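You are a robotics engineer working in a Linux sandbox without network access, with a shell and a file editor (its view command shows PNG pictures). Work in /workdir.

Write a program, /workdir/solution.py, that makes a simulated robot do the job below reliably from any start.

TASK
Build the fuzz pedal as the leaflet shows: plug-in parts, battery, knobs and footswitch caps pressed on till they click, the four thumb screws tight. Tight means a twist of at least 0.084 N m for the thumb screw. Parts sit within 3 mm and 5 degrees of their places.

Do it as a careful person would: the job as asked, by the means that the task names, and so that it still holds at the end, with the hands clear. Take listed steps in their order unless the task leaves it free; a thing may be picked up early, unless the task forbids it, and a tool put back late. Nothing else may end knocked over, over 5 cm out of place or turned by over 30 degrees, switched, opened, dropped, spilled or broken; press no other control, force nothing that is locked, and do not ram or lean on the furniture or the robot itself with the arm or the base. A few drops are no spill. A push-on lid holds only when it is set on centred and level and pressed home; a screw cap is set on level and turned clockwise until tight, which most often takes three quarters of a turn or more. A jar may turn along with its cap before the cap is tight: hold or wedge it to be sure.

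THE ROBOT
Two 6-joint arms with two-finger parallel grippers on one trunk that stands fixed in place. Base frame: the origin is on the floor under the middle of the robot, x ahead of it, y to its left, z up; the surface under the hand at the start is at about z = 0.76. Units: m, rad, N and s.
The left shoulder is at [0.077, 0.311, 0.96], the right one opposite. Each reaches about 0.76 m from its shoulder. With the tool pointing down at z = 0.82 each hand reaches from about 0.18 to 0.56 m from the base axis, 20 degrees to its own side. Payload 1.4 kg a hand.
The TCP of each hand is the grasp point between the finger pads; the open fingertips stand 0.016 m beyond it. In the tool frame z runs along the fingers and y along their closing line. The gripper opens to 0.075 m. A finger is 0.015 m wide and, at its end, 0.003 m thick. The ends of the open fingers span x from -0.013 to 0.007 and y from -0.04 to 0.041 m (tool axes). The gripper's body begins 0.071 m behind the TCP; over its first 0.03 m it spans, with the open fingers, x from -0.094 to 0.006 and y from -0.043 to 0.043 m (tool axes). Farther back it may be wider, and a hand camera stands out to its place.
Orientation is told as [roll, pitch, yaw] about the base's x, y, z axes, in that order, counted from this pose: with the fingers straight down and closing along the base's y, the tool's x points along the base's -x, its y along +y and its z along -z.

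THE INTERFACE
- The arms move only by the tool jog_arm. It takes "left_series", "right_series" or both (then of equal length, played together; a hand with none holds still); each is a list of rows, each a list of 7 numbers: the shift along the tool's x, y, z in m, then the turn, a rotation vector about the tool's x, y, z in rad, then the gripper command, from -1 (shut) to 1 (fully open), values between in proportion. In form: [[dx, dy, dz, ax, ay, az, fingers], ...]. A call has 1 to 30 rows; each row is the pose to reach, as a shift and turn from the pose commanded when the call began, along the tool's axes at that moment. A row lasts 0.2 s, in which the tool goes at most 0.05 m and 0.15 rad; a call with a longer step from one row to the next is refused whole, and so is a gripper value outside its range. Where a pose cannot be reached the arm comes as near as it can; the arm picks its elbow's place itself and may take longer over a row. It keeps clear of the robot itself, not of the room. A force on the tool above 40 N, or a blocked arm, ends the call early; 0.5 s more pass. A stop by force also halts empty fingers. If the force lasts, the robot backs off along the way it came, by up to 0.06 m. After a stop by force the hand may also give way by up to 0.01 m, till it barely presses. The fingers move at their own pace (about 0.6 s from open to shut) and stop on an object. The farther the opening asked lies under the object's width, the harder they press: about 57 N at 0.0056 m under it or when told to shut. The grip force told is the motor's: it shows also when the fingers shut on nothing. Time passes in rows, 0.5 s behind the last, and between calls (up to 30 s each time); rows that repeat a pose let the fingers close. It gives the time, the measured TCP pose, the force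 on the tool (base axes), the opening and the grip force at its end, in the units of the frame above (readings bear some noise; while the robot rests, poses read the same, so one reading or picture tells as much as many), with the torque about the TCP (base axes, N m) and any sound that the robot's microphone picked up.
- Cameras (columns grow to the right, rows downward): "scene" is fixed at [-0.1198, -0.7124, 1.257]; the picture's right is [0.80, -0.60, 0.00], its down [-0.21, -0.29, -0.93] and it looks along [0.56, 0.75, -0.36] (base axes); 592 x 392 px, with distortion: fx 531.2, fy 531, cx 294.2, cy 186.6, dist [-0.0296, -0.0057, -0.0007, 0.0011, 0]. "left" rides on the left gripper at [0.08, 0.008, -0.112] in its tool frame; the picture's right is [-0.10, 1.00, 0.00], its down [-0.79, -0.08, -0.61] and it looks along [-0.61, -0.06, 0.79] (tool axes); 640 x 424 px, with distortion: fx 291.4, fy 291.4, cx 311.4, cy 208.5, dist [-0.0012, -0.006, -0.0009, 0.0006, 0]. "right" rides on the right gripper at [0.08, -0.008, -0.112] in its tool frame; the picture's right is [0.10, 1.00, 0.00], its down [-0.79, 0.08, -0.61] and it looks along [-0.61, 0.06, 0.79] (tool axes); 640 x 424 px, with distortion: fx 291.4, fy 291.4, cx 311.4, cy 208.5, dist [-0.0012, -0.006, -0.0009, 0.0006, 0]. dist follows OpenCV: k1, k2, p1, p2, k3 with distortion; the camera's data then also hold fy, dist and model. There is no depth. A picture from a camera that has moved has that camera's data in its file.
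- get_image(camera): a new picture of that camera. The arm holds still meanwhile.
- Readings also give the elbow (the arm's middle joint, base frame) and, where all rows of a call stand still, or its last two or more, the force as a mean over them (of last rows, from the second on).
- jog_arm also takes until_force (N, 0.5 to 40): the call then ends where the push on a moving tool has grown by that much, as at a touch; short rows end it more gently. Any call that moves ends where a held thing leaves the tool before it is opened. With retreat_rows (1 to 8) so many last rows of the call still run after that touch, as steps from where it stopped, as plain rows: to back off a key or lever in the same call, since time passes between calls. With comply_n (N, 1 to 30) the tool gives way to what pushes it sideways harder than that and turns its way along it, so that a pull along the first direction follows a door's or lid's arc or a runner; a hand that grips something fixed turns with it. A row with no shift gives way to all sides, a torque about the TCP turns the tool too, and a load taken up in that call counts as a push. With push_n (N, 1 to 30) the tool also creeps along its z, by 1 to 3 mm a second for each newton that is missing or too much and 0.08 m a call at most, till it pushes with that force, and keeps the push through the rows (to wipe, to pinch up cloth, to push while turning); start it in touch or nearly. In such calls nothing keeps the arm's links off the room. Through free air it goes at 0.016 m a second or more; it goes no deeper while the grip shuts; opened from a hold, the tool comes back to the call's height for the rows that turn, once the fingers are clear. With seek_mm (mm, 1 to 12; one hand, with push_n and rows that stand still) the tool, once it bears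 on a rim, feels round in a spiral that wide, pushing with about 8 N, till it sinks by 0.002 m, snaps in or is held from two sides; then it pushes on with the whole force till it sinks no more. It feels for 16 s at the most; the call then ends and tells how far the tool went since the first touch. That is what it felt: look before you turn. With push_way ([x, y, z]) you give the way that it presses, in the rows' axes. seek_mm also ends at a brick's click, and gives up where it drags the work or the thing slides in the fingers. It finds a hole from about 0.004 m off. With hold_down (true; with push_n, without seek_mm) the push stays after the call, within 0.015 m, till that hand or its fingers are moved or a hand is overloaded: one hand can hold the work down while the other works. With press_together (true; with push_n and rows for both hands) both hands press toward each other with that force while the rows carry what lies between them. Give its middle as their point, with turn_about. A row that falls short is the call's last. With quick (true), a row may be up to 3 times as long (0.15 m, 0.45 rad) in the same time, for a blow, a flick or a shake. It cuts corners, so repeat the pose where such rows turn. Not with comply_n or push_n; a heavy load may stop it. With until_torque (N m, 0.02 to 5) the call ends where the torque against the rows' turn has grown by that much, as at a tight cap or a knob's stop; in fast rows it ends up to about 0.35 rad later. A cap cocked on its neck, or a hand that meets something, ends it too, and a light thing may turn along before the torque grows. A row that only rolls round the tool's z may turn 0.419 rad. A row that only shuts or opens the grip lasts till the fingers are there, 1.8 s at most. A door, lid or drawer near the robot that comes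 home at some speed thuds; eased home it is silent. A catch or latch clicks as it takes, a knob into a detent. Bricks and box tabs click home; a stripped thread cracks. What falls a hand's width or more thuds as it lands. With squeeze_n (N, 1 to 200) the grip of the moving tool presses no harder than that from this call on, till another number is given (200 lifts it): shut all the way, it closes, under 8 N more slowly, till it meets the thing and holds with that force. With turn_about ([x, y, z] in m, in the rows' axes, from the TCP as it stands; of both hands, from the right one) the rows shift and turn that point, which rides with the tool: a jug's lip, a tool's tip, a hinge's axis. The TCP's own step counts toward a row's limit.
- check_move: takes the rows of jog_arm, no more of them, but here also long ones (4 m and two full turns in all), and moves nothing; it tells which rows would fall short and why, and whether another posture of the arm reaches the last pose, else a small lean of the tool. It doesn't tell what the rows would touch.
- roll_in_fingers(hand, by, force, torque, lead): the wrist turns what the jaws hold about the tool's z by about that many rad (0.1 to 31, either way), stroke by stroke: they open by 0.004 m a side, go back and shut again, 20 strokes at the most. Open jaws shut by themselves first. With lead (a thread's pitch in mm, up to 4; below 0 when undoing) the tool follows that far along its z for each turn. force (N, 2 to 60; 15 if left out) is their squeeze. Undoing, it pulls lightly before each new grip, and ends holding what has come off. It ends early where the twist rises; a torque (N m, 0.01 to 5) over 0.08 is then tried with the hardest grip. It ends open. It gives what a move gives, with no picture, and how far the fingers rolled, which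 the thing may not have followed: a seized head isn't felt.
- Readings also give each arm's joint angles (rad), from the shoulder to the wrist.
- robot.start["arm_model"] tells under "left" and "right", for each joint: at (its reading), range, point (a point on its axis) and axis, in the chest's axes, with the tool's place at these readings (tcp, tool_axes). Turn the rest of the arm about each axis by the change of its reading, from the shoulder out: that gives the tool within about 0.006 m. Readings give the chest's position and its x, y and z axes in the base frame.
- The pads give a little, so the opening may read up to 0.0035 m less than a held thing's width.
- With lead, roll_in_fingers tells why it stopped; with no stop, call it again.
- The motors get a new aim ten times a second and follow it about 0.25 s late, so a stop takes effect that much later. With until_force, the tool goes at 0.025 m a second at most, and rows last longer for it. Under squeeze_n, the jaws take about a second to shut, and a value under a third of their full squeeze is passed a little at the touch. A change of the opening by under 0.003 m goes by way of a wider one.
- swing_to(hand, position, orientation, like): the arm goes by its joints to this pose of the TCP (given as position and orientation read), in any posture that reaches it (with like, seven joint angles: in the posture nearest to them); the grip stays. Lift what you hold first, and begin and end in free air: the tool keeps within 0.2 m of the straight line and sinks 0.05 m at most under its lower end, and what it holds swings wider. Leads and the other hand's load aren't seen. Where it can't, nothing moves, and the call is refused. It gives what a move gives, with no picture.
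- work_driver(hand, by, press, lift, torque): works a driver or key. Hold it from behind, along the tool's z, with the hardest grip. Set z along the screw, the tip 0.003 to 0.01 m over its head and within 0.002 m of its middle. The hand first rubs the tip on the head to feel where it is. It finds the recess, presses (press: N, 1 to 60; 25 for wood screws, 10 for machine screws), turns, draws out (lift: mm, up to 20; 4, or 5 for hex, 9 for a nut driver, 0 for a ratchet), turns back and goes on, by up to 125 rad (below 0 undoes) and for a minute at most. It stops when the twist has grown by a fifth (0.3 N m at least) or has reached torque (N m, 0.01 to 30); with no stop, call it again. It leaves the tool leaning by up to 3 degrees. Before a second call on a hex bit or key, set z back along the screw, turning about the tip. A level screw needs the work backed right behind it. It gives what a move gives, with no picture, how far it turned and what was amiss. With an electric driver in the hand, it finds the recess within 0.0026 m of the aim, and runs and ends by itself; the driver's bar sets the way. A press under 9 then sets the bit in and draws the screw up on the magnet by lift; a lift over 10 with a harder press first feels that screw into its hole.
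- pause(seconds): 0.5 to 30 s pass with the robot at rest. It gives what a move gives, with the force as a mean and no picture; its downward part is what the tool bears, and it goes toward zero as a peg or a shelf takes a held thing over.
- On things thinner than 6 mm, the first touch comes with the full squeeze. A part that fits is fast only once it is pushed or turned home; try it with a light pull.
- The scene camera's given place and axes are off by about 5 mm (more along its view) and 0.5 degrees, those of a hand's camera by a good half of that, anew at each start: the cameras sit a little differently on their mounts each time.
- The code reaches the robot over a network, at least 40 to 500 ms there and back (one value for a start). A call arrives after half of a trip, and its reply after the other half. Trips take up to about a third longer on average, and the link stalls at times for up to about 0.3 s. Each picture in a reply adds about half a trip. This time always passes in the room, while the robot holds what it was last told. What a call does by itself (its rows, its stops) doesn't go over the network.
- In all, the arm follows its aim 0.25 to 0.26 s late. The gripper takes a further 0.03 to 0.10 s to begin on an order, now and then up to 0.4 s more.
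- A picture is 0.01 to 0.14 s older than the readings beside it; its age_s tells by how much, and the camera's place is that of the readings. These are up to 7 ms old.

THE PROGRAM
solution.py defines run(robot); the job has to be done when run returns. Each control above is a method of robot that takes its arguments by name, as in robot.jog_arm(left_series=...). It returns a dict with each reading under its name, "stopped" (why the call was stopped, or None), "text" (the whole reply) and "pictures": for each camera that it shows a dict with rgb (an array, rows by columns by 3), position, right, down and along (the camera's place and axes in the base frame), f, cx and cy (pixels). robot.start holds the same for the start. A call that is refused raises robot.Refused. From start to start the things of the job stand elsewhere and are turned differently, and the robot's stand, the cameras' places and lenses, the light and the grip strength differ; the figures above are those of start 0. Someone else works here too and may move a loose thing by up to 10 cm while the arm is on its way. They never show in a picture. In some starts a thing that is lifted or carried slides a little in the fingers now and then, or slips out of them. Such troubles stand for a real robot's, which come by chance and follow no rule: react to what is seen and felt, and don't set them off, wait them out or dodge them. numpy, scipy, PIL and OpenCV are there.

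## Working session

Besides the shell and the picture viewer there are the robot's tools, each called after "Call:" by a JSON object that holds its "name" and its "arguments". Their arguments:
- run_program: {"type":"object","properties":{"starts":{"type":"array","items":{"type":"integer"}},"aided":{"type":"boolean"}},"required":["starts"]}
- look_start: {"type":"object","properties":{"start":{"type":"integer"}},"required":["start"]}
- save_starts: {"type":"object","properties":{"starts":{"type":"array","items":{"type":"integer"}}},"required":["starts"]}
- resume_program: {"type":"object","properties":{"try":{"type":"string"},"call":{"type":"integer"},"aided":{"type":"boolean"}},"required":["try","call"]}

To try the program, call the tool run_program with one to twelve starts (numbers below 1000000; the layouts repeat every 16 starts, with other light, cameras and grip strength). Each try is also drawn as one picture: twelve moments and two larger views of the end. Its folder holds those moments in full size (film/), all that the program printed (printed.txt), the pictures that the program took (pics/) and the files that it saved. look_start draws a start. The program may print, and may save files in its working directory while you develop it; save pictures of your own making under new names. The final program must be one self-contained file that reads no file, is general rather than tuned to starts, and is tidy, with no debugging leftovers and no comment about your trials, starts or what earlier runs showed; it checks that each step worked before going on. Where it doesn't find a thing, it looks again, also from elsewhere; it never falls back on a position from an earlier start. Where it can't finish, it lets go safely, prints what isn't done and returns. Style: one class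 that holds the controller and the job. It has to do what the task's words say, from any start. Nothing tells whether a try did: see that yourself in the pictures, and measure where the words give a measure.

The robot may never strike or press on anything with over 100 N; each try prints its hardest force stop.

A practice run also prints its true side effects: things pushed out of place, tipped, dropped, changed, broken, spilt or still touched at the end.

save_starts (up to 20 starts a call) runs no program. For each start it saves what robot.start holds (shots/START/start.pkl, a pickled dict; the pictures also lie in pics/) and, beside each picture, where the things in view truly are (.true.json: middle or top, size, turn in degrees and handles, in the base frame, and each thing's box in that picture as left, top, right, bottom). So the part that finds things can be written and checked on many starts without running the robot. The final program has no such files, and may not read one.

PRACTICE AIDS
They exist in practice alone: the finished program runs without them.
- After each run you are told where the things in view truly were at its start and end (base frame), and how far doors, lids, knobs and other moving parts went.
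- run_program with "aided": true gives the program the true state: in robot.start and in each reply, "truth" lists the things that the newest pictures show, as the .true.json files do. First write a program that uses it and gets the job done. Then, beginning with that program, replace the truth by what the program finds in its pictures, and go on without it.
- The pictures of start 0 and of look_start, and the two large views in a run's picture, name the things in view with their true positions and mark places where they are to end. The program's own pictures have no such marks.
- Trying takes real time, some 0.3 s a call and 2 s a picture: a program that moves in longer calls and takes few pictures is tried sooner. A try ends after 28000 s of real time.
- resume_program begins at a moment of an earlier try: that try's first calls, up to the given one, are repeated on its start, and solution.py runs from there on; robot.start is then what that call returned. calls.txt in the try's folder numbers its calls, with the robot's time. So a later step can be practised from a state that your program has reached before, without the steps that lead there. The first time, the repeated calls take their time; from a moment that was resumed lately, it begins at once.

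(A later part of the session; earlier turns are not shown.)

```bash
cd /workdir; cat src/c_kit.py src/d_belief.py
```

```text
# ---------------------------------------------------------------- the kit and the gripper, in mm
# In a thing's own frame x points away from the builder and z up, as it stands in the finished pedal.

@functools.lru_cache(maxsize=64)
def gripper_shape(opening):
    parts = block(-42, 0, 52, opening / 2 + 32, -71, -57) + block(-44, 0, 52, 45, -125, -71)
    for side in (-1, 1):
        def at(x, out, z):
            return x, side * (opening / 2 + out), z

        levels = [[at(x, out, z) for x in (far, 7.1) for out in (0, thick)]
                  for far, thick, z in ((-5, 2.8, FINGER_END), (-25.5, 7.5, -12.6), (-60, 26, -57))]
        parts += solid(levels[0] + levels[1]) + solid(levels[1] + levels[2])
        parts += path(at(-26.6, 0, -14), at(-5, 0, 14.4), at(7.1, 0, 14.3), at(7.1, 2.73, 14.3),
                      at(7.1, 7.45, -12.55), at(7.1, 17.24, -36), spacing=2.0)
    return make_shape(parts)


def lattice(corners, spacing):
    """Points all over the faces of a solid with eight corners."""
    corners = corners.reshape(2, 2, 2, 3)
    counts = [int(np.linalg.norm(np.diff(corners, axis=axis), axis=-1).max() / spacing) + 2 for axis in range(3)]
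    shares = np.array(list(itertools.product(*(np.linspace(0, 1, count) for count in counts))))
    shares = shares[(shares % 1 == 0).any(1)]
    return np.einsum("ni,nj,nk,ijkl->nl", *(np.c_[1 - share, share] for share in shares.T), corners)


def camera_shape():
    return make_shape(block(0, 0, 24, 24, -27, 3))


def tray_parts():
    return block(0, 0, 105, 95.2, -26, 0) + rect(0, 0, 100.2, 90.3, 0) + rect(0, 0, 105, 95.2, -1.1)


def parts_tray_shape():
    parts = tray_parts() + box(-73.5, 0, 6.8, 11.5, 0, 5.4) + box(-24.5, -48, 6.8, 11.5, 0, 5.4)
    for side in (-1, 1):
        parts += cylinder(-73.5, side * 34, 5.7, 0, 5.4) + cylinder(-73.5, side * 68, 5.7, 0, 5.4)
        parts += block(56, side * 30, 36, 4, 0, 10)
    return make_shape(parts)


def panel_tray_shape():
    return make_shape(tray_parts() + [part for y in (-72, -24, 24, 72) for part in cylinder(-86.3, y, 4.8, 0, 9.6)])


def enclosure_shape():
    parts = block(0, 0, 59, 72.5, 0, 5) + rect(0, 0, 59, 72.5, 35) + rect(0, 0, 59, 72.5, 2)
    for a in (-1, 1):
        parts += block(a * 57.5, 0, 1.5, 72.5, 0, 35) + block(0, a * 71, 59, 1.5, 0, 35)
        parts += line((a * 56, -59.5, 35), (a * 56, 59.5, 35)) + line((-46, a * 69.5, 35), (46, a * 69.5, 35))
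        for b in (-1, 1):
            parts += block(a * 52.5, b * 66, 6.5, 6.5, 0, 35) + circle(a * 51, b * 64.5, 2.2, 35)
            parts += path((a * 56, b * 59.5, 35), (a * 46, b * 59.5, 35), (a * 46, b * 69.5, 35))
            parts += line((a * 59, b * 72.5, 2), (a * 59, b * 72.5, 35), 5)
        parts += cylinder(-7.3, a * 46.3, 3.2, 5, 8.7, "gold") + cylinder(46.4, a * 46.3, 3.2, 5, 8.7, "gold")
        parts += cylinder(-7.3, a * 46.3, 1.6, 8.7, 18, foot=False)
        parts += block(-36.5 + a * 15.1, 0, 1.1, 28.1, 5, 10, "black") + block(-36.5, a * 27, 16.2, 1.1, 5, 10, "black")
    return make_shape(parts + rect(-36.5, 0, 16.2, 28.1, 10) + rect(-36.5, 0, 16.2, 28.1, 5))


def board_shape():
    parts = box(0, 0, 33, 52.2, -1.6, 0, "green", foot=False) + circle(-26.3, 46, 2.2, 0) + circle(-26.3, -46, 2.2, 0)
    for x in (0.7, -22.3):
        parts += box(x, 0, 5.9, 10.4, 0, 5.4, "black")
        parts += cylinder(x, 31, 5.5, 0, 5.5, "black") + cylinder(x, -31, 5.5, 0, 5.5, "black")
    for y in (-36, 0, 36):
        parts += box(22.6, y, 5.7, 5.7, 0, 11, "silver") + cylinder(22.6, y, 2.9, 11, 39.7, "silver", foot=False)
    return make_shape(parts)


def panel_shape():
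    parts = box(0, 0, 59.3, 72.7, -2, 0, "purple", foot=False) + box(0, 0, 2, 29.7, 0, 20)
    for side in (-1, 1):
        parts += circle(51, side * 64.5, 2.5, 0) + circle(-51, side * 64.5, 2.5, 0) + circle(41, side * 36, 4.4, 0)
        parts += cylinder(-29.8, side * 42.1, 4.6, 2.5, 16.4, foot=False) + peg(-29.8, side * 42.1, 7, 0, 2.5)
        parts += block(-29.8, side * 42.1, 6, 6, -13, -2)
    return make_shape(parts + circle(41, 0, 4.4, 0))


def make_shapes():
    def can(radius, height, colour):
        return make_shape(cylinder(0, 0, radius, 5.6, height, colour) + cylinder(0, 0, 2.8, 0, 5.6))

    def brick(height, colour, pins=()):
        return make_shape(box(0, 0, 5.35, 9.85, 5.7, height, colour) + box(0, 0, 3.7, 8.2, 0, 5.7)
                          + [part for x in pins for part in block(x, 0, 0.1, 6.9, 1, 5.3, "pins")])

    battery = (block(0, 7.45, 12.7, 16.85, 0, 17, "black") + block(0, -14.9, 12.7, 5.5, 0, 17, "gold")
               + box(0, 1.95, 12.7, 22.35, 0, 17)[1:] + block(0, -22.4, 10, 2.1, 5, 12)
               + path((12.7, -9.4, 0), (12.7, -9.4, 17), (-12.7, -9.4, 17), (-12.7, -9.4, 0), (12.7, -9.4, 0)))
    return {"table": make_shape(block(0, 0, 900, 900, -40, 0)), "camera": camera_shape(),
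            "parts tray": parts_tray_shape(), "panel tray": panel_tray_shape(),
            "enclosure": enclosure_shape(), "board": board_shape(), "panel": panel_shape(),
            "capacitor": can(5.3, 18.1, "blue"), "transistor": can(4.75, 13.9, "silver"),
            "chip": brick(11.2, "black", (-3.7, 3.7)), "relay": brick(17.2, "orange"), "battery": make_shape(battery),
            "screw": make_shape(cylinder(0, 0, 6.3, 9.6, 18.1, "gold") + cylinder(0, 0, 2, 0, 9.6)),
            "knob": make_shape(cylinder(0, 0, 10.6, 0, 17.3, "cream", top_radius=9.0)),
            "cap": make_shape(cylinder(0, 0, 11.2, 0, 11, "red", top_radius=9.6))}


@functools.cache
def resting_turns(name):
    """The ways in which a thing may stand or lie, the upright ones first."""
    def around(tilt, count, period=360):
        return [about_z(yaw) @ turn(np.array(tilt) * DEG) for yaw in np.arange(count) * period / count * DEG]

    if name == "battery":
        return around((0, 0, 0), 36)
    if name in ("chip", "relay"):
        return (around((0, 0, 0), 12, 180) + around((0, 70 if name == "chip" else 90, 0), 20)
                + around((90, 0, 0), 20) + around((180, 0, 0), 10, 180))
    return around((0, 0, 0), 1) + around((0, 90, 0), 20) + around((180, 0, 0), 1)


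# Where a thing is pinched: the middle and half size of a box (no half width makes it round) and the closing axes.
HANDLES = {
    "enclosure": [((-57.5, 0, 27), (1.5, 4, 8), "x"), ((-25, 71, 27), (4, 1.5, 8), "y"), ((-25, -71, 27), (4, 1.5, 8), "y")],
    "board": [((22.6, 0, 5.5), (5.7, 5.7, 5.5), "xy")], "panel": [((0, 0, 10), (2, 29.7, 10), "xy")],
    "battery": [((0, 0, 8.5), (12.7, 24.3, 8.5), "xy")],
    "chip": [((0, 0, 8.45), (5.35, 9.85, 2.75), "xy")], "relay": [((0, 0, 11.45), (5.35, 9.85, 5.75), "xy")],
    "capacitor": [((0, 0, 11.85), (0, 5.3, 6.25), "")], "transistor": [((0, 0, 9.75), (0, 4.75, 4.15), "")],
    "screw": [((0, 0, 13.85), (0, 6.3, 4.25), "")], "knob": [((0, 0, 8.6), (0, 10.2, 8.6), "")],
    "cap": [((0, 0, 5.5), (0, 10.8, 5.5), "")]}


@functools.cache
def grips_for(name):
    """The tool's poses in the thing's frame that pinch a handle, each with its width, firmness and middle of contact."""
    poses, widths, firmness, contacts = [], [], [], []
    most = 60 if name in DECKS else 120
    for middle, half, axes in HANDLES[name]:
        yaws = {"": np.arange(0, 360, 15), "x": (90, 270), "y": (0, 180), "xy": (0, 90, 180, 270)}[axes]
        for yaw in yaws:
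            across, width = half[1::-1] if axes and yaw % 180 else half[:2]
            face = np.array(list(itertools.product(np.linspace(-across, across, 13 if axes else 1), [0],
                                                   np.linspace(-half[2], half[2], 25))))
            leans, us, zs = np.reshape(np.meshgrid(np.arange(-most, most + 1, 7.5), (-4, -2, 0, 2, 4),
                                                   np.arange(-half[2], half[2] + 4, max(half[2] / 4.5, 0.7))), (3, -1))
            rotations = leaning(0 * leans, leans * DEG)
            origins = np.c_[us, 0 * us, zs] - rotations @ (2, 0, FINGER_END - 4)
            x, _, z = np.moveaxis((face - origins[:, None]) @ rotations, -1, 0)
            touching = (z < FINGER_END - 0.8) & (z > -10) & (x < 6.4) & (x > np.maximum(-12, 0.7 * (z - FINGER_END) - 4.3))
            weights = touching / (touching.sum(1, keepdims=True) + 1e-9)
            centres = weights @ face
            spreads = np.sqrt((weights * np.square(face - centres[:, None]).sum(2)).sum(1))
            good = spreads > 1.0
            place = frame(np.array(middle) * MM, about_z(yaw * DEG))
            poses.append(place @ frame(origins[good] * MM, rotations[good]))
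            widths.append(np.full(good.sum(), 2 * width * MM))
            firmness.append((np.minimum(spreads / 3, 1.2) - np.abs(centres[:, 0]) / 8)[good])
            contacts.append(apply(place, centres[good] * MM))
    return Record(poses=np.vstack(poses), widths=np.hstack(widths), firmness=np.hstack(firmness), contacts=np.vstack(contacts))


def least_support(thing):
    """The share of a thing's edges that a picture must bear out."""
    return 0.5 if "tray" in thing.name else 0.37


class Setback(Exception):
    """A step did not work out."""


class PedalBuilder:
    """Keeps one estimate of the arms' errors and of every thing's pose, and does the job with it."""

    def __init__(self, robot):
        self.robot = robot
        self.shapes = make_shapes()
        self.estimate, self.covariance = np.zeros(0), np.zeros((0, 0))
        self.things, self.views, self.hands = [], [], []
        self.left, self.right = self.add_hand("left"), self.add_hand("right")
        self.table = self.add("table")
        self.put(self.table, None, frame((0.45, 0, TABLE_HEIGHT)), doubt(0.01, 3, 0.08, 0.01))
        self.clicked = False
        self.pedal = self.enclosure = self.add("enclosure")
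        for hand in self.hands:
            hand.plate, hand.tray, *hand.parts = [self.add(name) for name in KIT[hand.side]]
        self.note(robot.start)

    # ------------------------------------------------------------ the estimate
    # A thing's pose is kept relative to its parent: the table, another thing or a hand.

    def new_slot(self, size):
        self.estimate = np.r_[self.estimate, np.zeros(size)]
        self.covariance = np.pad(self.covariance, (0, size))
        return slice(len(self.estimate) - size, len(self.estimate))

    def add(self, name):
        thing = Record(name=name, shape=self.shapes[name], slot=self.new_slot(6), parent=None, pose=None, fitted=False)
        self.things.append(thing)
        return thing

    def add_hand(self, side):
        """A hand's share of the estimate: its joints' offsets, their slack and their sag under load."""
        start = self.robot.start
        arm, tool = make_arm(start, side), self.read_pose(start, side)
        hand = Record(name="hand", side=side, arm=arm, slot=self.new_slot(18), parent=None, command=tool,
                      joints=joints_for(arm, tool), trail=joints_for(arm, tool), opening=WIDEST,
                      lead=np.outer([-1, 1], JOINT_FRICTION + JOINT_PLAY),
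                      mount=inverse(tool) @ make_view(start["pictures"][side]).read, held=None, adrift=False)
        self.estimate[hand.slot][12:] = JOINT_SAG
        self.covariance[hand.slot, hand.slot] = np.diag(np.square([*JOINT_OFFSET, *JOINT_SLACK, *JOINT_SAG_DOUBT]))
        self.hands.append(hand)
        self.refresh()
        hand.camera = self.add("camera")
        self.put(hand.camera, hand, hand.pose @ hand.mount, doubt(3, 3, 0.22, 0.22))
        return hand

    @staticmethod
    def read_pose(reply, side):
        return frame(reply[side + "_position"], Rotation.from_euler("xyz", reply[side + "_orientation"]).as_matrix() @ TOOL_DOWN)

    def note(self, reply):
        self.clicked |= "snap" in str(reply.get("heard"))
        for hand in self.hands:
            hand.width, hand.force = reply[hand.side + "_width"], np.array(reply[hand.side + "_ft_force"])
            hand.motors = [float(angle) for angle in reply[hand.side + "_joint angles"]]
            hand.shape = gripper_shape(round(hand.width / MM * 5) / 5)
            self.note_pose(hand, self.read_pose(reply, hand.side))

    def note_pose(self, hand, read):
        """Takes a new reading of the tool; what was known of the slack fades as the joints move."""
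        hand.read = read
        joints = np.clip(hand.trail, *joints_for(hand.arm, read) + np.outer([-1, 1], JOINT_PLAY))
        moved = np.abs(joints - hand.joints)
        kept = np.exp(-moved / 0.15)
        offsets, slack = hand.slot.start + np.arange(12).reshape(2, 6)
        self.estimate[slack] *= kept
        self.covariance[slack] *= kept[:, None]
        self.covariance[:, slack] *= kept
        self.covariance[slack, slack] += (1 - kept ** 2) * JOINT_SLACK ** 2
        self.covariance[offsets, offsets] += moved * 0.0004 ** 2
        hand.joints = hand.trail = joints
        self.refresh()

    def joint_errors(self, hand, true):
        """How the hand's share of the estimate adds up to its joints' errors in this posture."""
        return np.hstack([np.eye(6), np.eye(6), np.diag(gravity_loads(hand.arm, true))])

    def refresh(self):
        for hand in self.hands:
            share = self.estimate[hand.slot]
            hand.errors = self.joint_errors(hand, hand.joints + share[:6])
            hand.true = hand.joints + hand.errors @ share
            hand.pose = tool_pose(hand.arm, hand.true)

        def refresh_children(parent):
            for thing in self.things + self.views:
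                if thing.parent is parent and thing.pose is not None:
                    thing.local = nudged(frame(thing.pivot), self.estimate[thing.slot]) @ shifted(thing.anchor, -thing.pivot)
                    thing.pose = thing.local if parent is None else parent.pose @ thing.local
                    refresh_children(thing)

        for root in (None, *self.hands):
            refresh_children(root)

    def dependence(self, thing, point):
        """How a frame that rides on the thing at this point depends on the estimate."""
        rows = np.zeros((6, len(self.estimate)))
        while thing is not None:
            if thing.name == "hand":
                rows[:, thing.slot] = arm_jacobian(thing.arm, thing.true, point) @ thing.errors
            else:
                base = np.eye(4) if thing.parent is None else thing.parent.pose
                rows[:, thing.slot] = carried(point - apply(base, thing.pivot), base[:3, :3])
            thing = thing.parent
        return rows

    def relation(self, thing, other):
        return self.dependence(thing, thing.pose[:3, 3]) - self.dependence(other, thing.pose[:3, 3])

    def put(self, thing, parent, pose, covariance, pivot=(0, 0, 0)):
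        """Sets a thing's pose afresh, known that well about the pivot and along its parent's axes."""
        self.estimate[thing.slot] = self.covariance[thing.slot] = self.covariance[:, thing.slot] = 0
        self.covariance[thing.slot, thing.slot] = covariance
        thing.parent, thing.pose = parent, pose
        thing.anchor = pose if parent is None else inverse(parent.pose) @ pose
        thing.pivot = apply(thing.anchor, pivot)
        self.refresh()

    def attach(self, thing, parent, like=None):
        """Lets a thing ride on a new parent from where it is, or from where `like` is."""
        like = like or thing
        rows = carried(axes=np.eye(3) if parent is None else parent.pose[:3, :3]).T @ self.relation(like, parent)
        cross = rows @ self.covariance
        own = cross @ rows.T
        self.put(thing, parent, like.pose, own)
        cross[:, thing.slot] = own
        self.covariance[thing.slot], self.covariance[:, thing.slot] = cross, cross.T

    def loosen(self, thing, covariance):
        lever = carried(thing.pivot - thing.local[:3, 3])
        self.covariance[thing.slot, thing.slot] += lever @ covariance @ lever.T

    def absorb(self, thing, other, relative, information, pull=np.zeros(6)):
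        """Takes in that the thing has this pose relative to the other, known that well along the other's axes."""
        before = self.estimate.copy()
        for attempt in range(4):
            rows = carried(axes=other.pose[:3, :3]).T @ self.relation(thing, other)
            miss = step_between(inverse(other.pose) @ thing.pose, relative)
            cross = self.covariance @ rows.T
            gain = cross @ np.linalg.inv(np.eye(6) + information @ rows @ cross)
            after = before + gain @ (information @ (miss + rows @ (self.estimate - before)) + pull)
            change, self.estimate = np.abs(after - self.estimate).max(), after
            self.refresh()
            if change < 0.01:
                break
        self.covariance -= gain @ information @ cross.T
        self.covariance = (self.covariance + self.covariance.T) / 2
        for hand in self.hands:
            offsets = hand.slot.start + np.arange(6)
            self.covariance[offsets, offsets] += np.square(0.05 * (self.estimate - before)[offsets]).sum()
        for each in self.things + self.views:
            if each.pose is not None:
                each.anchor, self.estimate[each.slot] = each.local, 0

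    # ------------------------------------------------------------ seeing

    def known(self, *names):
        return [thing for thing in self.things if thing.pose is not None and thing.name in names]

    def others(self, *left_out):
        return [thing for thing in self.things if thing.pose is not None and thing.name not in ("table", "camera")
                and not any(thing is each for each in left_out)]

    def blockers(self, view, thing, point):
        """What may hide the thing, if it is near this point; the gripper stands as it did in the view."""
        found = [] if thing.name == "hand" else [(view.gripper, view.pose @ view.tool, 0.7 * MM)]
        sight = view.pose[:3, 3] - point
        for other in self.others(thing):
            away = apply(other.pose, other.shape.middle) - point
            near = np.linalg.norm(away - sight * np.clip(away @ sight / (sight @ sight), 0, 1))
            if near < other.shape.reach + thing.shape.reach and (view is self.views[-1] or other.parent.name != "hand"):
                found.append((other.shape, other.pose, 0.0))
        return found

    def look(self, hand, *things):
        """Takes a picture and fits the fingers, the large things and the named ones to it."""
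        view = make_view(self.robot.get_image(camera=hand.side)["pictures"][hand.side])
        view.slot = self.views.pop(0).slot if len(self.views) >= VIEWS_KEPT else self.new_slot(6)
        view.hand, view.gripper, view.tints, view.fits = hand, hand.shape, {}, {}
        self.attach(view, None, like=hand.camera)
        self.views.append(view)
        if hand.held is None and hand.width > 10 * MM:
            self.measure(view, hand)
        view.tool = inverse(view.pose) @ hand.pose
        for thing in self.known(*LANDMARKS):
            if thing.parent.name != "hand" and not any(thing is each for each in things):
                if np.linalg.norm(thing.pose[:3, 3] - view.pose[:3, 3]) < 0.36 and self.spread(thing, view) < 8 * MM:
                    self.measure(view, thing)
        return all([self.measure(view, thing) for thing in things])

    def spread(self, thing, other):
        """How poorly the thing's place is known relative to the other."""
        rows = self.relation(thing, other)[:3]
        return np.sqrt(np.trace(rows @ self.covariance @ rows.T) / 2)

    def measure(self, view, thing):
        """Fits the thing to the view's edges and, if they bear it out, takes the result in."""
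        rows = self.relation(thing, view)
        covariance = rows @ self.covariance @ rows.T + doubt(0.15, 0.15, 0.08, 0.08)
        sights = [(view, self.blockers(view, thing, thing.pose[:3, 3]))]
        fit = match(sights, thing.shape, thing.pose, 1.5 * covariance)
        if fit.count < (40 if thing.name in LANDMARKS else 14):
            return False
        if fit.support < least_support(thing) + 0.13:
            wider = match(sights, thing.shape, thing.pose, 4 * covariance + doubt(2, 1.5, 0.5, 1))
            fit = wider if wider.merit > fit.merit + 0.07 * fit.count else fit
        step = step_between(thing.pose, fit.pose)
        fit.surprise = np.sqrt(step @ np.linalg.solve(covariance, step))
        view.fits[id(thing)] = fit
        fit.taken = fit.support >= least_support(thing) + 0.1 * (fit.surprise > 4.5)
        if not fit.taken:
            return False
        if fit.surprise > 4.5 and thing.name != "hand":
            step = carried(axes=thing.parent.pose[:3, :3]).T @ step
            self.loosen(thing, np.outer(step, step) / 8)
        self.take_in(view, thing, fit)
        return True

    def take_in(self, view, thing, fit):
        """Takes in a fit, but trusts it no further than edges can be placed in a picture."""
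        sight = apply(fit.pose, thing.shape.middle) - view.pose[:3, 3]
        pixel = np.linalg.norm(sight) / view.focal[0]
        floor = np.diag(np.repeat([0.15 * pixel, 0.4 * pixel / thing.shape.reach], 3) ** 2)
        floor[:3, :3] += np.outer(sight, sight) * ((0.2 * pixel / thing.shape.reach) ** 2 + 0.005 ** 2)
        damping = np.linalg.inv(np.eye(6) + fit.information @ floor)
        axes = carried(axes=view.pose[:3, :3])
        self.absorb(thing, view, inverse(view.pose) @ fit.pose, axes.T @ damping @ fit.information @ axes,
                    axes.T @ damping @ fit.pull)
```

```bash
cd /workdir; cat src/e_find.py src/f_move.py
```

```text
    # ------------------------------------------------------------ finding

    def ground(self, points, thing=None):
        """The height of the table, tray, floor or plate that lies under each point."""
        heights = np.full(len(points), self.table.pose[2, 3])
        for deck in self.known(*DECKS):
            if deck is not thing and deck.parent.name != "hand":
                top = deck.shape.corners[0].max(0)
                local = apply(inverse(deck.pose), np.c_[points[:, :2], heights * 0 + deck.pose[2, 3]])
                over = (np.abs(local[:, :2]) < top[:2] + MM).all(1)
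                heights[over] = np.maximum(heights[over], deck.pose[2, 3] + top[2] - local[over, 2])
        return heights

    def free_tints(self, view, thing):
        """The thing's colours in the view, but for what the gripper and known things account for."""
        hidden = silhouette(view, view.gripper, view.pose @ view.tool, 4)
        tints, any_tint = {}, 0
        for colour in dict.fromkeys(filter(None, thing.shape.colours[:1 if thing.name in DECKS else None])):
            free = ~hidden
            for other in self.others(thing):
                if colour == "silver" and "tray" not in other.name:
                    free &= ~silhouette(view, other.shape, other.pose, 3)
                elif colour in other.shape.colours:
                    free &= ~silhouette(view, other.shape, other.pose, 2, colour)
            tints[colour] = tint(view, colour) * free
            any_tint += tint(view, "sheen" if colour == "silver" else colour) * free * (colour != "pins")
        return Record(view=view, hidden=hidden, tints=tints, any_tint=any_tint)

    def spots(self, thing, pictures, middle, half, count):
        """The places in an area where the views agree most on the thing's colour."""
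        xs, ys = (np.arange(-each, each, 2 * MM) + centre for centre, each in zip(middle, half))
        grid = np.stack(np.meshgrid(xs, ys, [0.0], indexing="ij"), -1)[:, :, 0]
        ground = self.ground(grid.reshape(-1, 3), thing).reshape(grid.shape[:2])
        size, votes = thing.shape.reach / (2 * MM), []
        for rise in (5 * MM, thing.shape.high[2] - 3 * MM):
            grid[..., 2] = ground + rise
            total, voters = np.zeros((2, *grid.shape[:2]), np.float32)
            for picture in pictures:
                pixels = project(picture.view, grid)
                free = sample((~picture.hidden).astype(np.float32), pixels)
                total += free * np.log(sample(cv2.blur(picture.any_tint, (3, 3)), pixels) + 0.1)
                voters += free
            votes.append(cv2.GaussianBlur(np.exp((total - 0.7) / (voters + 0.3)), (0, 0), size / 3))
        grid[..., 2] = ground + 7 * MM
        votes = np.maximum(*votes)
        peaks = (votes == cv2.dilate(votes, np.ones((int(size) // 2 * 2 + 1,) * 2))) & (votes > 0.13)
        return grid[peaks][np.argsort(-votes[peaks])[:count]]

    def rough_poses(self, thing, pictures, sights, spot, slack):
        """The likeliest of the ways in which the thing may rest near the spot, upright and otherwise."""
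        shape = thing.shape
        steps = np.array([(x, y, z, 0, 0, 0) for x, y in itertools.product(np.arange(-slack, slack + MM / 2, MM), repeat=2)
                          for z in (-0.7 * MM, 0.7 * MM, 4 * MM)])
        coloured = [(colour, corners * 0.7 + corners.mean(0) * 0.3)
                    for colour, corners in zip(shape.colours[:2], shape.corners) if colour]
        rated = []
        for rotation in resting_turns(thing.name):
            pose = frame(spot - rotation @ np.vstack([corners for _, corners in coloured]).mean(0), rotation)
            pose[2, 3] += self.ground(spot[None], thing)[0] - apply(pose, shape.skin)[:, 2].min()
            scores = -np.abs(steps[:, 2]) / MM * 0.5
            for picture, (view, blockers) in zip(pictures, sights):
                marks = seen_marks(view, shape, pose, blockers)
                if len(marks.index) > 5:
                    scores = scores + (edge_agreement(marks, spot, steps, 1.5 * (thing.name == "battery")) - 0.15) @ lone_share(marks)
                    for colour, corners in coloured:
                        pixels = project(view, apply(pose, corners) + steps[:, None, :3])
                        scores = scores + (sample(picture.tints[colour], pixels).mean(1) - 0.3) * len(marks.index) / 5
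            rated.append((-scores.max(), nudged(pose, steps[scores.argmax()])))
        poses = [pose for _, pose in sorted(rated, key=lambda pair: pair[0])]
        return [pose for pose in poses if pose[2, 2] > 0.99][:2] + [pose for pose in poses[:5] if pose[2, 2] < 0.99][:3]

    @staticmethod
    def colour_merit(thing, pose, pictures):
        """How well the pose covers the thing's colours and nothing else, and the share that has them."""
        merit, area, tinted = 0.0, 1e-6, 0.0
        for picture in pictures:
            scale = picture.view.focal[0] / np.linalg.norm(pose[:3, 3] - picture.view.pose[:3, 3]) * thing.shape.reach
            labels = painted(picture.view, thing.shape, pose)
            ring = (cv2.dilate(labels, np.ones((13, 13))) > 0) & (cv2.dilate(labels, np.ones((3, 3))) == 0)
            for number, colour in enumerate(thing.shape.colours, 1):
                if colour is None or not ring.any():
                    continue
                covered = picture.tints[colour][(labels == number) & ~picture.hidden]
                least, most, weight = COLOUR_WORTH.get(colour, (0.3, 0.9, 1))
                least = max(least, tint(picture.view, colour)[ring].mean())
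                worth = (np.minimum(covered, most) - least).sum() * weight
                merit += worth / scale ** 2 * len(thing.shape.points) / 4
                area, tinted = area + len(covered), tinted + covered.sum()
        return merit, tinted / area

    def candidates(self, thing, views, middle, half, guesses=()):
        """Poses in the area, or near the guesses, at which the views show the thing; the best come first."""
        pictures = [self.free_tints(view, thing) for view in views]
        spots = self.spots(thing, pictures, middle, half, 9 if thing.name in ("transistor", "chip") else 4)
        found = []
        for spot, guess in [(spot, None) for spot in spots] + [(apply(pose, thing.shape.middle), pose) for pose in guesses]:
            near = [picture for picture in pictures if inside(picture.view, project(picture.view, spot), 12)]
            near = sorted(near, key=lambda picture: np.linalg.norm(spot - picture.view.pose[:3, 3])
                          + picture.hidden[tuple(project(picture.view, spot).astype(int)[::-1])])[:5]
            if not near:
                continue
            sights = [(picture.view, self.blockers(picture.view, thing, spot)) for picture in near]
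            slack = (9 if thing.name in ("chip", "battery") else 6) * MM
            for pose in self.rough_poses(thing, near, sights, spot, slack) if guess is None else [guess]:
                resting = apply(pose, thing.shape.skin)[:, 2].min() < self.ground(spot[None], thing)[0] + MM
                for covariance in [doubt(0.8, 1.2, 7, 7)] + [doubt(0.6, 0.5, 0.7, 6)] * int(resting):
                    fit = match(sights, thing.shape, pose, covariance + doubt(1.5 * (guess is not None), 0, 0, 0))
                    merit, fit.tinted = self.colour_merit(thing, fit.pose, near)
                    fit.merit = (fit.merit + merit + self.likeliness(thing, fit.pose)) / np.sqrt(len(near))
                    fit.doubt = covariance
                    if fit.count > 14:
                        found.append(fit)
        return sorted(found, key=lambda fit: -fit.merit)

    def likeliness(self, thing, pose):
        """A bonus for a pose in which the thing would stay at rest, and a fine for one within other things."""
        points = apply(pose, thing.shape.skin)
        height = (points[:, 2] - self.ground(points, thing)).min()
        askew = min(np.linalg.norm(np.abs(pose[2, :3]) - np.abs(rotation[2])) for rotation in resting_turns(thing.name))
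        gaps = [gap_between(other.shape, other.pose, thing.shape, pose, 2 * MM) for other in self.others(thing)
                if other.name not in DECKS]
        propped = min(gaps, default=1) < 2 * MM or any(
            clearance(tray.shape, apply(inverse(tray.pose), points[points[:, 2] > tray.pose[2, 3] + 3 * MM]), 2 * MM) < 2 * MM
            for tray in self.known("parts tray"))
        loose = max(ramp(abs(height), MM, 3 * MM), ramp(askew, 3 * DEG, 9 * DEG))
        return UPRIGHT_BONUS * ((tilt_of(pose) < 25 * DEG) - loose * (1 if propped else 3)
                                - 20 * ramp(-min([height, *gaps]), 1.5 * MM, 3.5 * MM))

    def find_outline(self, thing, views, middle, half, yaws):
        """Finds one of the large things, which all lie about level, by its outline."""
        level = frame((*middle, self.table.pose[2, 3] + DECKS[thing.name]))
        rows = self.dependence(views[-1], level[:3, 3]) - self.dependence(self.table, level[:3, 3])
        spreads = np.sqrt(np.diag(rows @ self.covariance @ rows.T))
        plate = thing.shape.colours[0] is not None
        askew = 0.05 if not plate else 0.2 if thing.pose is None else 4
        rough = len(views) == 1 and (plate or spreads[2] > 4 * MM)
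        xs, ys = (np.arange(-each, each + MM, (5 if len(views) == 1 else 3) * MM) for each in half)
        zs = (-0.025, 0, 0.025) if rough else (0,) if len(views) == 1 else np.linspace(-2, 2, 7) * spreads[2]
        steps = np.array([(x, y, z, 0, 0, 0) for x in xs for y in ys for z in zs])
        picture = self.free_tints(views[-1], thing) if plate else None
        rated = []
        for yaw in yaws:
            pose, scores = level @ frame(rotation=about_z(yaw)), np.zeros(len(steps))
            for view in views:
                marks = seen_marks(view, thing.shape, pose, [], bold=True, margin=-200)
                if len(marks.index):
                    scores += edge_agreement(marks, pose[:3, 3], steps, 6 if rough else 3).sum(1)
                    for share, worth in ((0.85, 1), (1.2, -1)) * plate:
                        pixels = project(view, apply(pose, thing.shape.points[marks.index[::3]] * share) + steps[:, None, :3])
                        scores += sample(picture.any_tint, pixels).sum(1) * worth * 2
            rated += [(scores[index], nudged(pose, steps[index])) for index in np.argsort(-scores)[:2]]
        covariance = doubt(4, spreads[2] / MM * 0.7 + 0.7 + 6 * plate, spreads[3:5].max() / DEG + 0.2 + askew + plate, 3.5)
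        fits = [match([(view, self.blockers(view, thing, pose[:3, 3])) for view in views], thing.shape, pose, covariance)
                for _, pose in sorted(rated, key=lambda pair: -pair[0])[:10 if plate else 5]]
        fit = max(fits, key=lambda each: each.merit)
        if fit.count < 60 or fit.support < least_support(thing) + (-0.06 if plate else 0.03):
            return False
        self.put(thing, self.table, frame((*fit.pose[:2, 3], level[2, 3]), about_z(yaw_of(fit.pose))),
                 doubt(100, 15 if plate else 0.3, askew, 20))
        if thing.name not in LANDMARKS:
            fit.information, fit.pull = fit.information / 20, fit.pull / 20
        self.take_in(views[-1], thing, fit)
        return True

    def read_pointer(self, knob, views, most=180):
        """Turns the knob's estimate, by that many degrees at most, till its x axis runs along the dark line on its top."""
        yaws, asides = np.arange(-most, most, 0.5) * DEG, np.arange(-12, 13) * 0.2 * MM
        lines = np.array(list(itertools.product(np.linspace(3, 8, 11) * MM, asides, knob.shape.high[2:])))
        points = apply(knob.pose, lines @ about_z(-yaws))
        scores = np.zeros(len(yaws))
        for view in views:
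            light = np.log(sample(view.rgb, project(view, points)).mean(2) + 8).reshape(len(yaws), -1, len(asides)).mean(1)
            dark = np.minimum(light[:, :-14], light[:, 14:]) - light[:, 7:-7]
            scores += (dark * np.exp(-0.5 * np.square(asides[7:-7] / MM))).max(1)
        if scores.max() > 0.08 * len(views):
            knob.anchor = knob.anchor @ frame(rotation=about_z(yaws[scores.argmax()]))
            self.refresh()
        return scores.max() > 0.08 * len(views)

    # ------------------------------------------------------------ moving
    # Goals are true poses of the tool. Each motor is sent past its goal by a lead, which its friction eats up.

    def reading_at(self, hand, pose):
        true = joints_for(hand.arm, pose)
        return true - self.joint_errors(hand, true) @ self.estimate[hand.slot]

    def jog(self, hand, commands, opening=None, **options):
        """Sends the motors through these poses, as they read them, and gives the last reply."""
        hand.opening = hand.opening if opening is None else opening
        grip = float(np.clip(2 * hand.opening / WIDEST - 1, -1, 1))
        poses = []
        for start, end in zip([hand.command, *commands], commands):
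            step = step_between(start, end)
            count = int(max(np.linalg.norm(step[:3]) / 0.048, np.linalg.norm(step[3:]) / 0.145)) + 1
            poses += list(nudged(start, np.outer(np.arange(1, count + 1) / count, step)))
        while poses:
            chunk, poses = poses[:30], poses[30:]
            rows = [[*step_between(np.eye(4), inverse(hand.command) @ pose).tolist(), grip] for pose in chunk]
            reply = self.robot.jog_arm(**{hand.side + "_series": rows}, **options)
            self.note(reply)
            hand.command = chunk[-1]
            if reply["stopped"] or "push_n" in options or "out of reach" in reply["text"]:
                hand.adrift = True
                break
        return reply

    def follow(self, hand, readings, opening=None, least=LEAST_JOINT_STEP, learning=0.3, **options):
        """Leads the joints through these readings; after a move in free air it learns the lead that they needed."""
        if hand.adrift:
            self.regain(hand)
        commands, here, ways, run = [], hand.joints, np.zeros(6, int), np.zeros(6)
        for reading in readings:
            step = np.where(np.abs(reading - here) > least, reading - here, 0)
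            run = np.where(run * step < 0, 0, run) + step
            here, ways = here + step, np.sign(run).astype(int)
            lead = np.choose(ways + 1, [hand.lead[0], hand.lead.mean(0), hand.lead[1]])
            commands.append(tool_pose(hand.arm, here + lead))
        hand.trail = np.where(ways, here - run, hand.joints)
        reply = self.jog(hand, commands + commands[-1:] * 2, opening, **options)
        if not hand.adrift:
            for joint in np.nonzero(np.abs(run) > LEAST_JOINT_STEP / 2)[0]:
                surplus = np.clip(hand.joints[joint] - here[joint], -JOINT_FRICTION[joint], JOINT_FRICTION[joint])
                hand.lead[(ways[joint] + 1) // 2, joint] -= learning * surplus
        return reply

    def glide(self, hand, goal, opening=None, pace=0.012, **options):
        """Takes the tool straight to the goal, by that much a row."""
        step = step_between(hand.pose, goal)
        count = int(max(np.linalg.norm(step[:3]) / pace, np.linalg.norm(step[3:]) / (5 * pace))) + 1
        poses = nudged(hand.pose, np.outer(np.arange(1, count + 1) / count, step))
        return self.follow(hand, [self.reading_at(hand, pose) for pose in poses], opening, **options)

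    def settle(self, hand, goal, tolerance, point=None):
        """Brings a point that rides on the tool to where the goal has it, moving as few joints as will do."""
        choices = np.array(list(itertools.product((0.0, 1.0), repeat=6)))
        for attempt in range(7):
            spot = apply(hand.pose, (0, 0, 0) if point is None else point)
            miss = carried(spot - hand.pose[:3, 3]) @ step_between(hand.pose, goal) / tolerance
            rates = arm_jacobian(hand.arm, hand.true, spot) / tolerance[:, None] * choices[:, None]
            steps = np.linalg.pinv(rates, 1e-3) @ miss
            costs = (np.square(miss - (rates @ steps[..., None])[..., 0]).sum(1)
                     + np.square(rates * LEAST_JOINT_STEP).sum(axis=(1, 2)))
            if np.abs(miss).max() < 1:
                return True
            step = steps[1:][costs[1:].argmin()]
            self.follow(hand, [hand.joints + step], least=1e-5, learning=0.7)
        return False

    def bodies(self, hand, pose):
        """The shapes that move with the hand, each with its pose when the tool has this one."""
        riders = [thing for thing in self.things if thing.pose is not None and thing.parent is hand]
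        return [(hand.shape, pose)] + [(thing.shape, pose @ thing.local) for thing in riders]

    def lowest(self, hand, pose):
        return min(apply(place, np.vstack(shape.corners))[:, 2].min() for shape, place in self.bodies(hand, pose))

    def raised(self, hand, pose):
        """The pose lifted over everything on the table, and drawn in as far as the arm's reach asks."""
        pose = shifted(pose, UP * max(self.table.pose[2, 3] + HEADROOM - self.lowest(hand, pose), 0))
        while joints_for(hand.arm, pose)[2] < 0.35:
            pose = shifted(pose, unit((hand.arm.base - pose[:3, 3]) * [1, 1, 0]) * 3 * MM)
        return pose

    def travel(self, hand, goal, opening=None):
        """Takes the tool to the goal by way of free air, once the other hand is out of the way."""
        other = self.right if hand is self.left else self.left
        self.park(other)
        self.fly(hand, goal, opening)

    def fly(self, hand, goal, opening=None):
        """Lifts the tool, sets the fingers up there, crosses over and comes down on the goal."""
        def rise(low, high, shares):
            step = step_between(low, high)
            return [nudged(low, step * share) for share in shares if step[2] > 4 * MM]

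        start, end = (joints_for(hand.arm, self.raised(hand, pose)) for pose in (hand.pose, goal))
        span = np.linalg.norm(step_between(hand.pose, goal)[:3]) / 0.035
        shares = np.linspace(0, 1, int(max(span, np.abs(end - start).max() / 0.12)) + 2)
        across = [self.raised(hand, tool_pose(hand.arm, start + (end - start) * share)) for share in shares]
        up = rise(hand.pose, across[0], (0.1, 0.3, 0.6, 0.9, 1))
        down = rise(goal, across[-1], (0.9, 0.6, 0.35, 0.15, 0.05)) + [goal]
        legs = [(up + across + down, None)] if opening in (None, hand.opening) else [(up, None), (across + down, opening)]
        for poses, width in legs:
            if poses and self.follow(hand, [self.reading_at(hand, pose) for pose in poses], width)["stopped"]:
                raise Setback(f"the {hand.side} arm was stopped on its way")

    def regain(self, hand):
        """After a call that moved the tool by itself: tells the motors afresh where it is to be."""
        read = hand.read
        angles = Rotation.from_matrix(read[:3, :3] @ TOOL_DOWN).as_euler("xyz")
        self.note(self.robot.swing_to(hand=hand.side, position=read[:3, 3].tolist(), orientation=angles.tolist(), like=hand.motors))
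        hand.command, hand.adrift = read, False

    def relax(self, hand, opening=None):
        """Takes the load off the joints where they are."""
        return self.follow(hand, [hand.joints], opening)

    def push(self, hand, point, forces):
        """Leans on the point, where the tool is in touch, with each of these forces in turn."""
        if hand.adrift:
            self.regain(hand)
        give = arm_jacobian(hand.arm, hand.true, point)[:3].T / JOINT_STIFFNESS[:, None]
        return self.jog(hand, [tool_pose(hand.arm, hand.joints + hand.lead.mean(0) + give @ force) for force in forces])

    def park(self, hand):
        rest = frame(hand.arm.base + (0.24, np.sign(hand.arm.base[1]) * 0.1, 0), TOOL_DOWN)
        if np.linalg.norm(rest[:3, 3] - hand.pose[:3, 3]) > 0.1:
            self.fly(hand, rest)

    def viewpoint(self, hand, point, bearing=0.0, distance=0.16, lean=0.0):
        """A pose in free air from which the camera sees the point between the fingers, turned by the bearing."""
        azimuth = np.arctan2(*(point - hand.arm.base)[1::-1])
        for lean in np.arange(lean, 46 * DEG, 2 * DEG):
            rotation = leaning(azimuth, lean) @ about_z(-bearing)
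            sight = rotation @ SIGHT_LINE
            pose = frame(point - sight * distance - rotation @ hand.mount[:3, 3], rotation)
            pose = shifted(pose, sight * max(self.table.pose[2, 3] + HEADROOM - self.lowest(hand, pose), 0) / sight[2])
            if joint_room(hand.arm, joints_for(hand.arm, pose)) > 0.06:
                return pose
        return self.raised(hand, pose)
```

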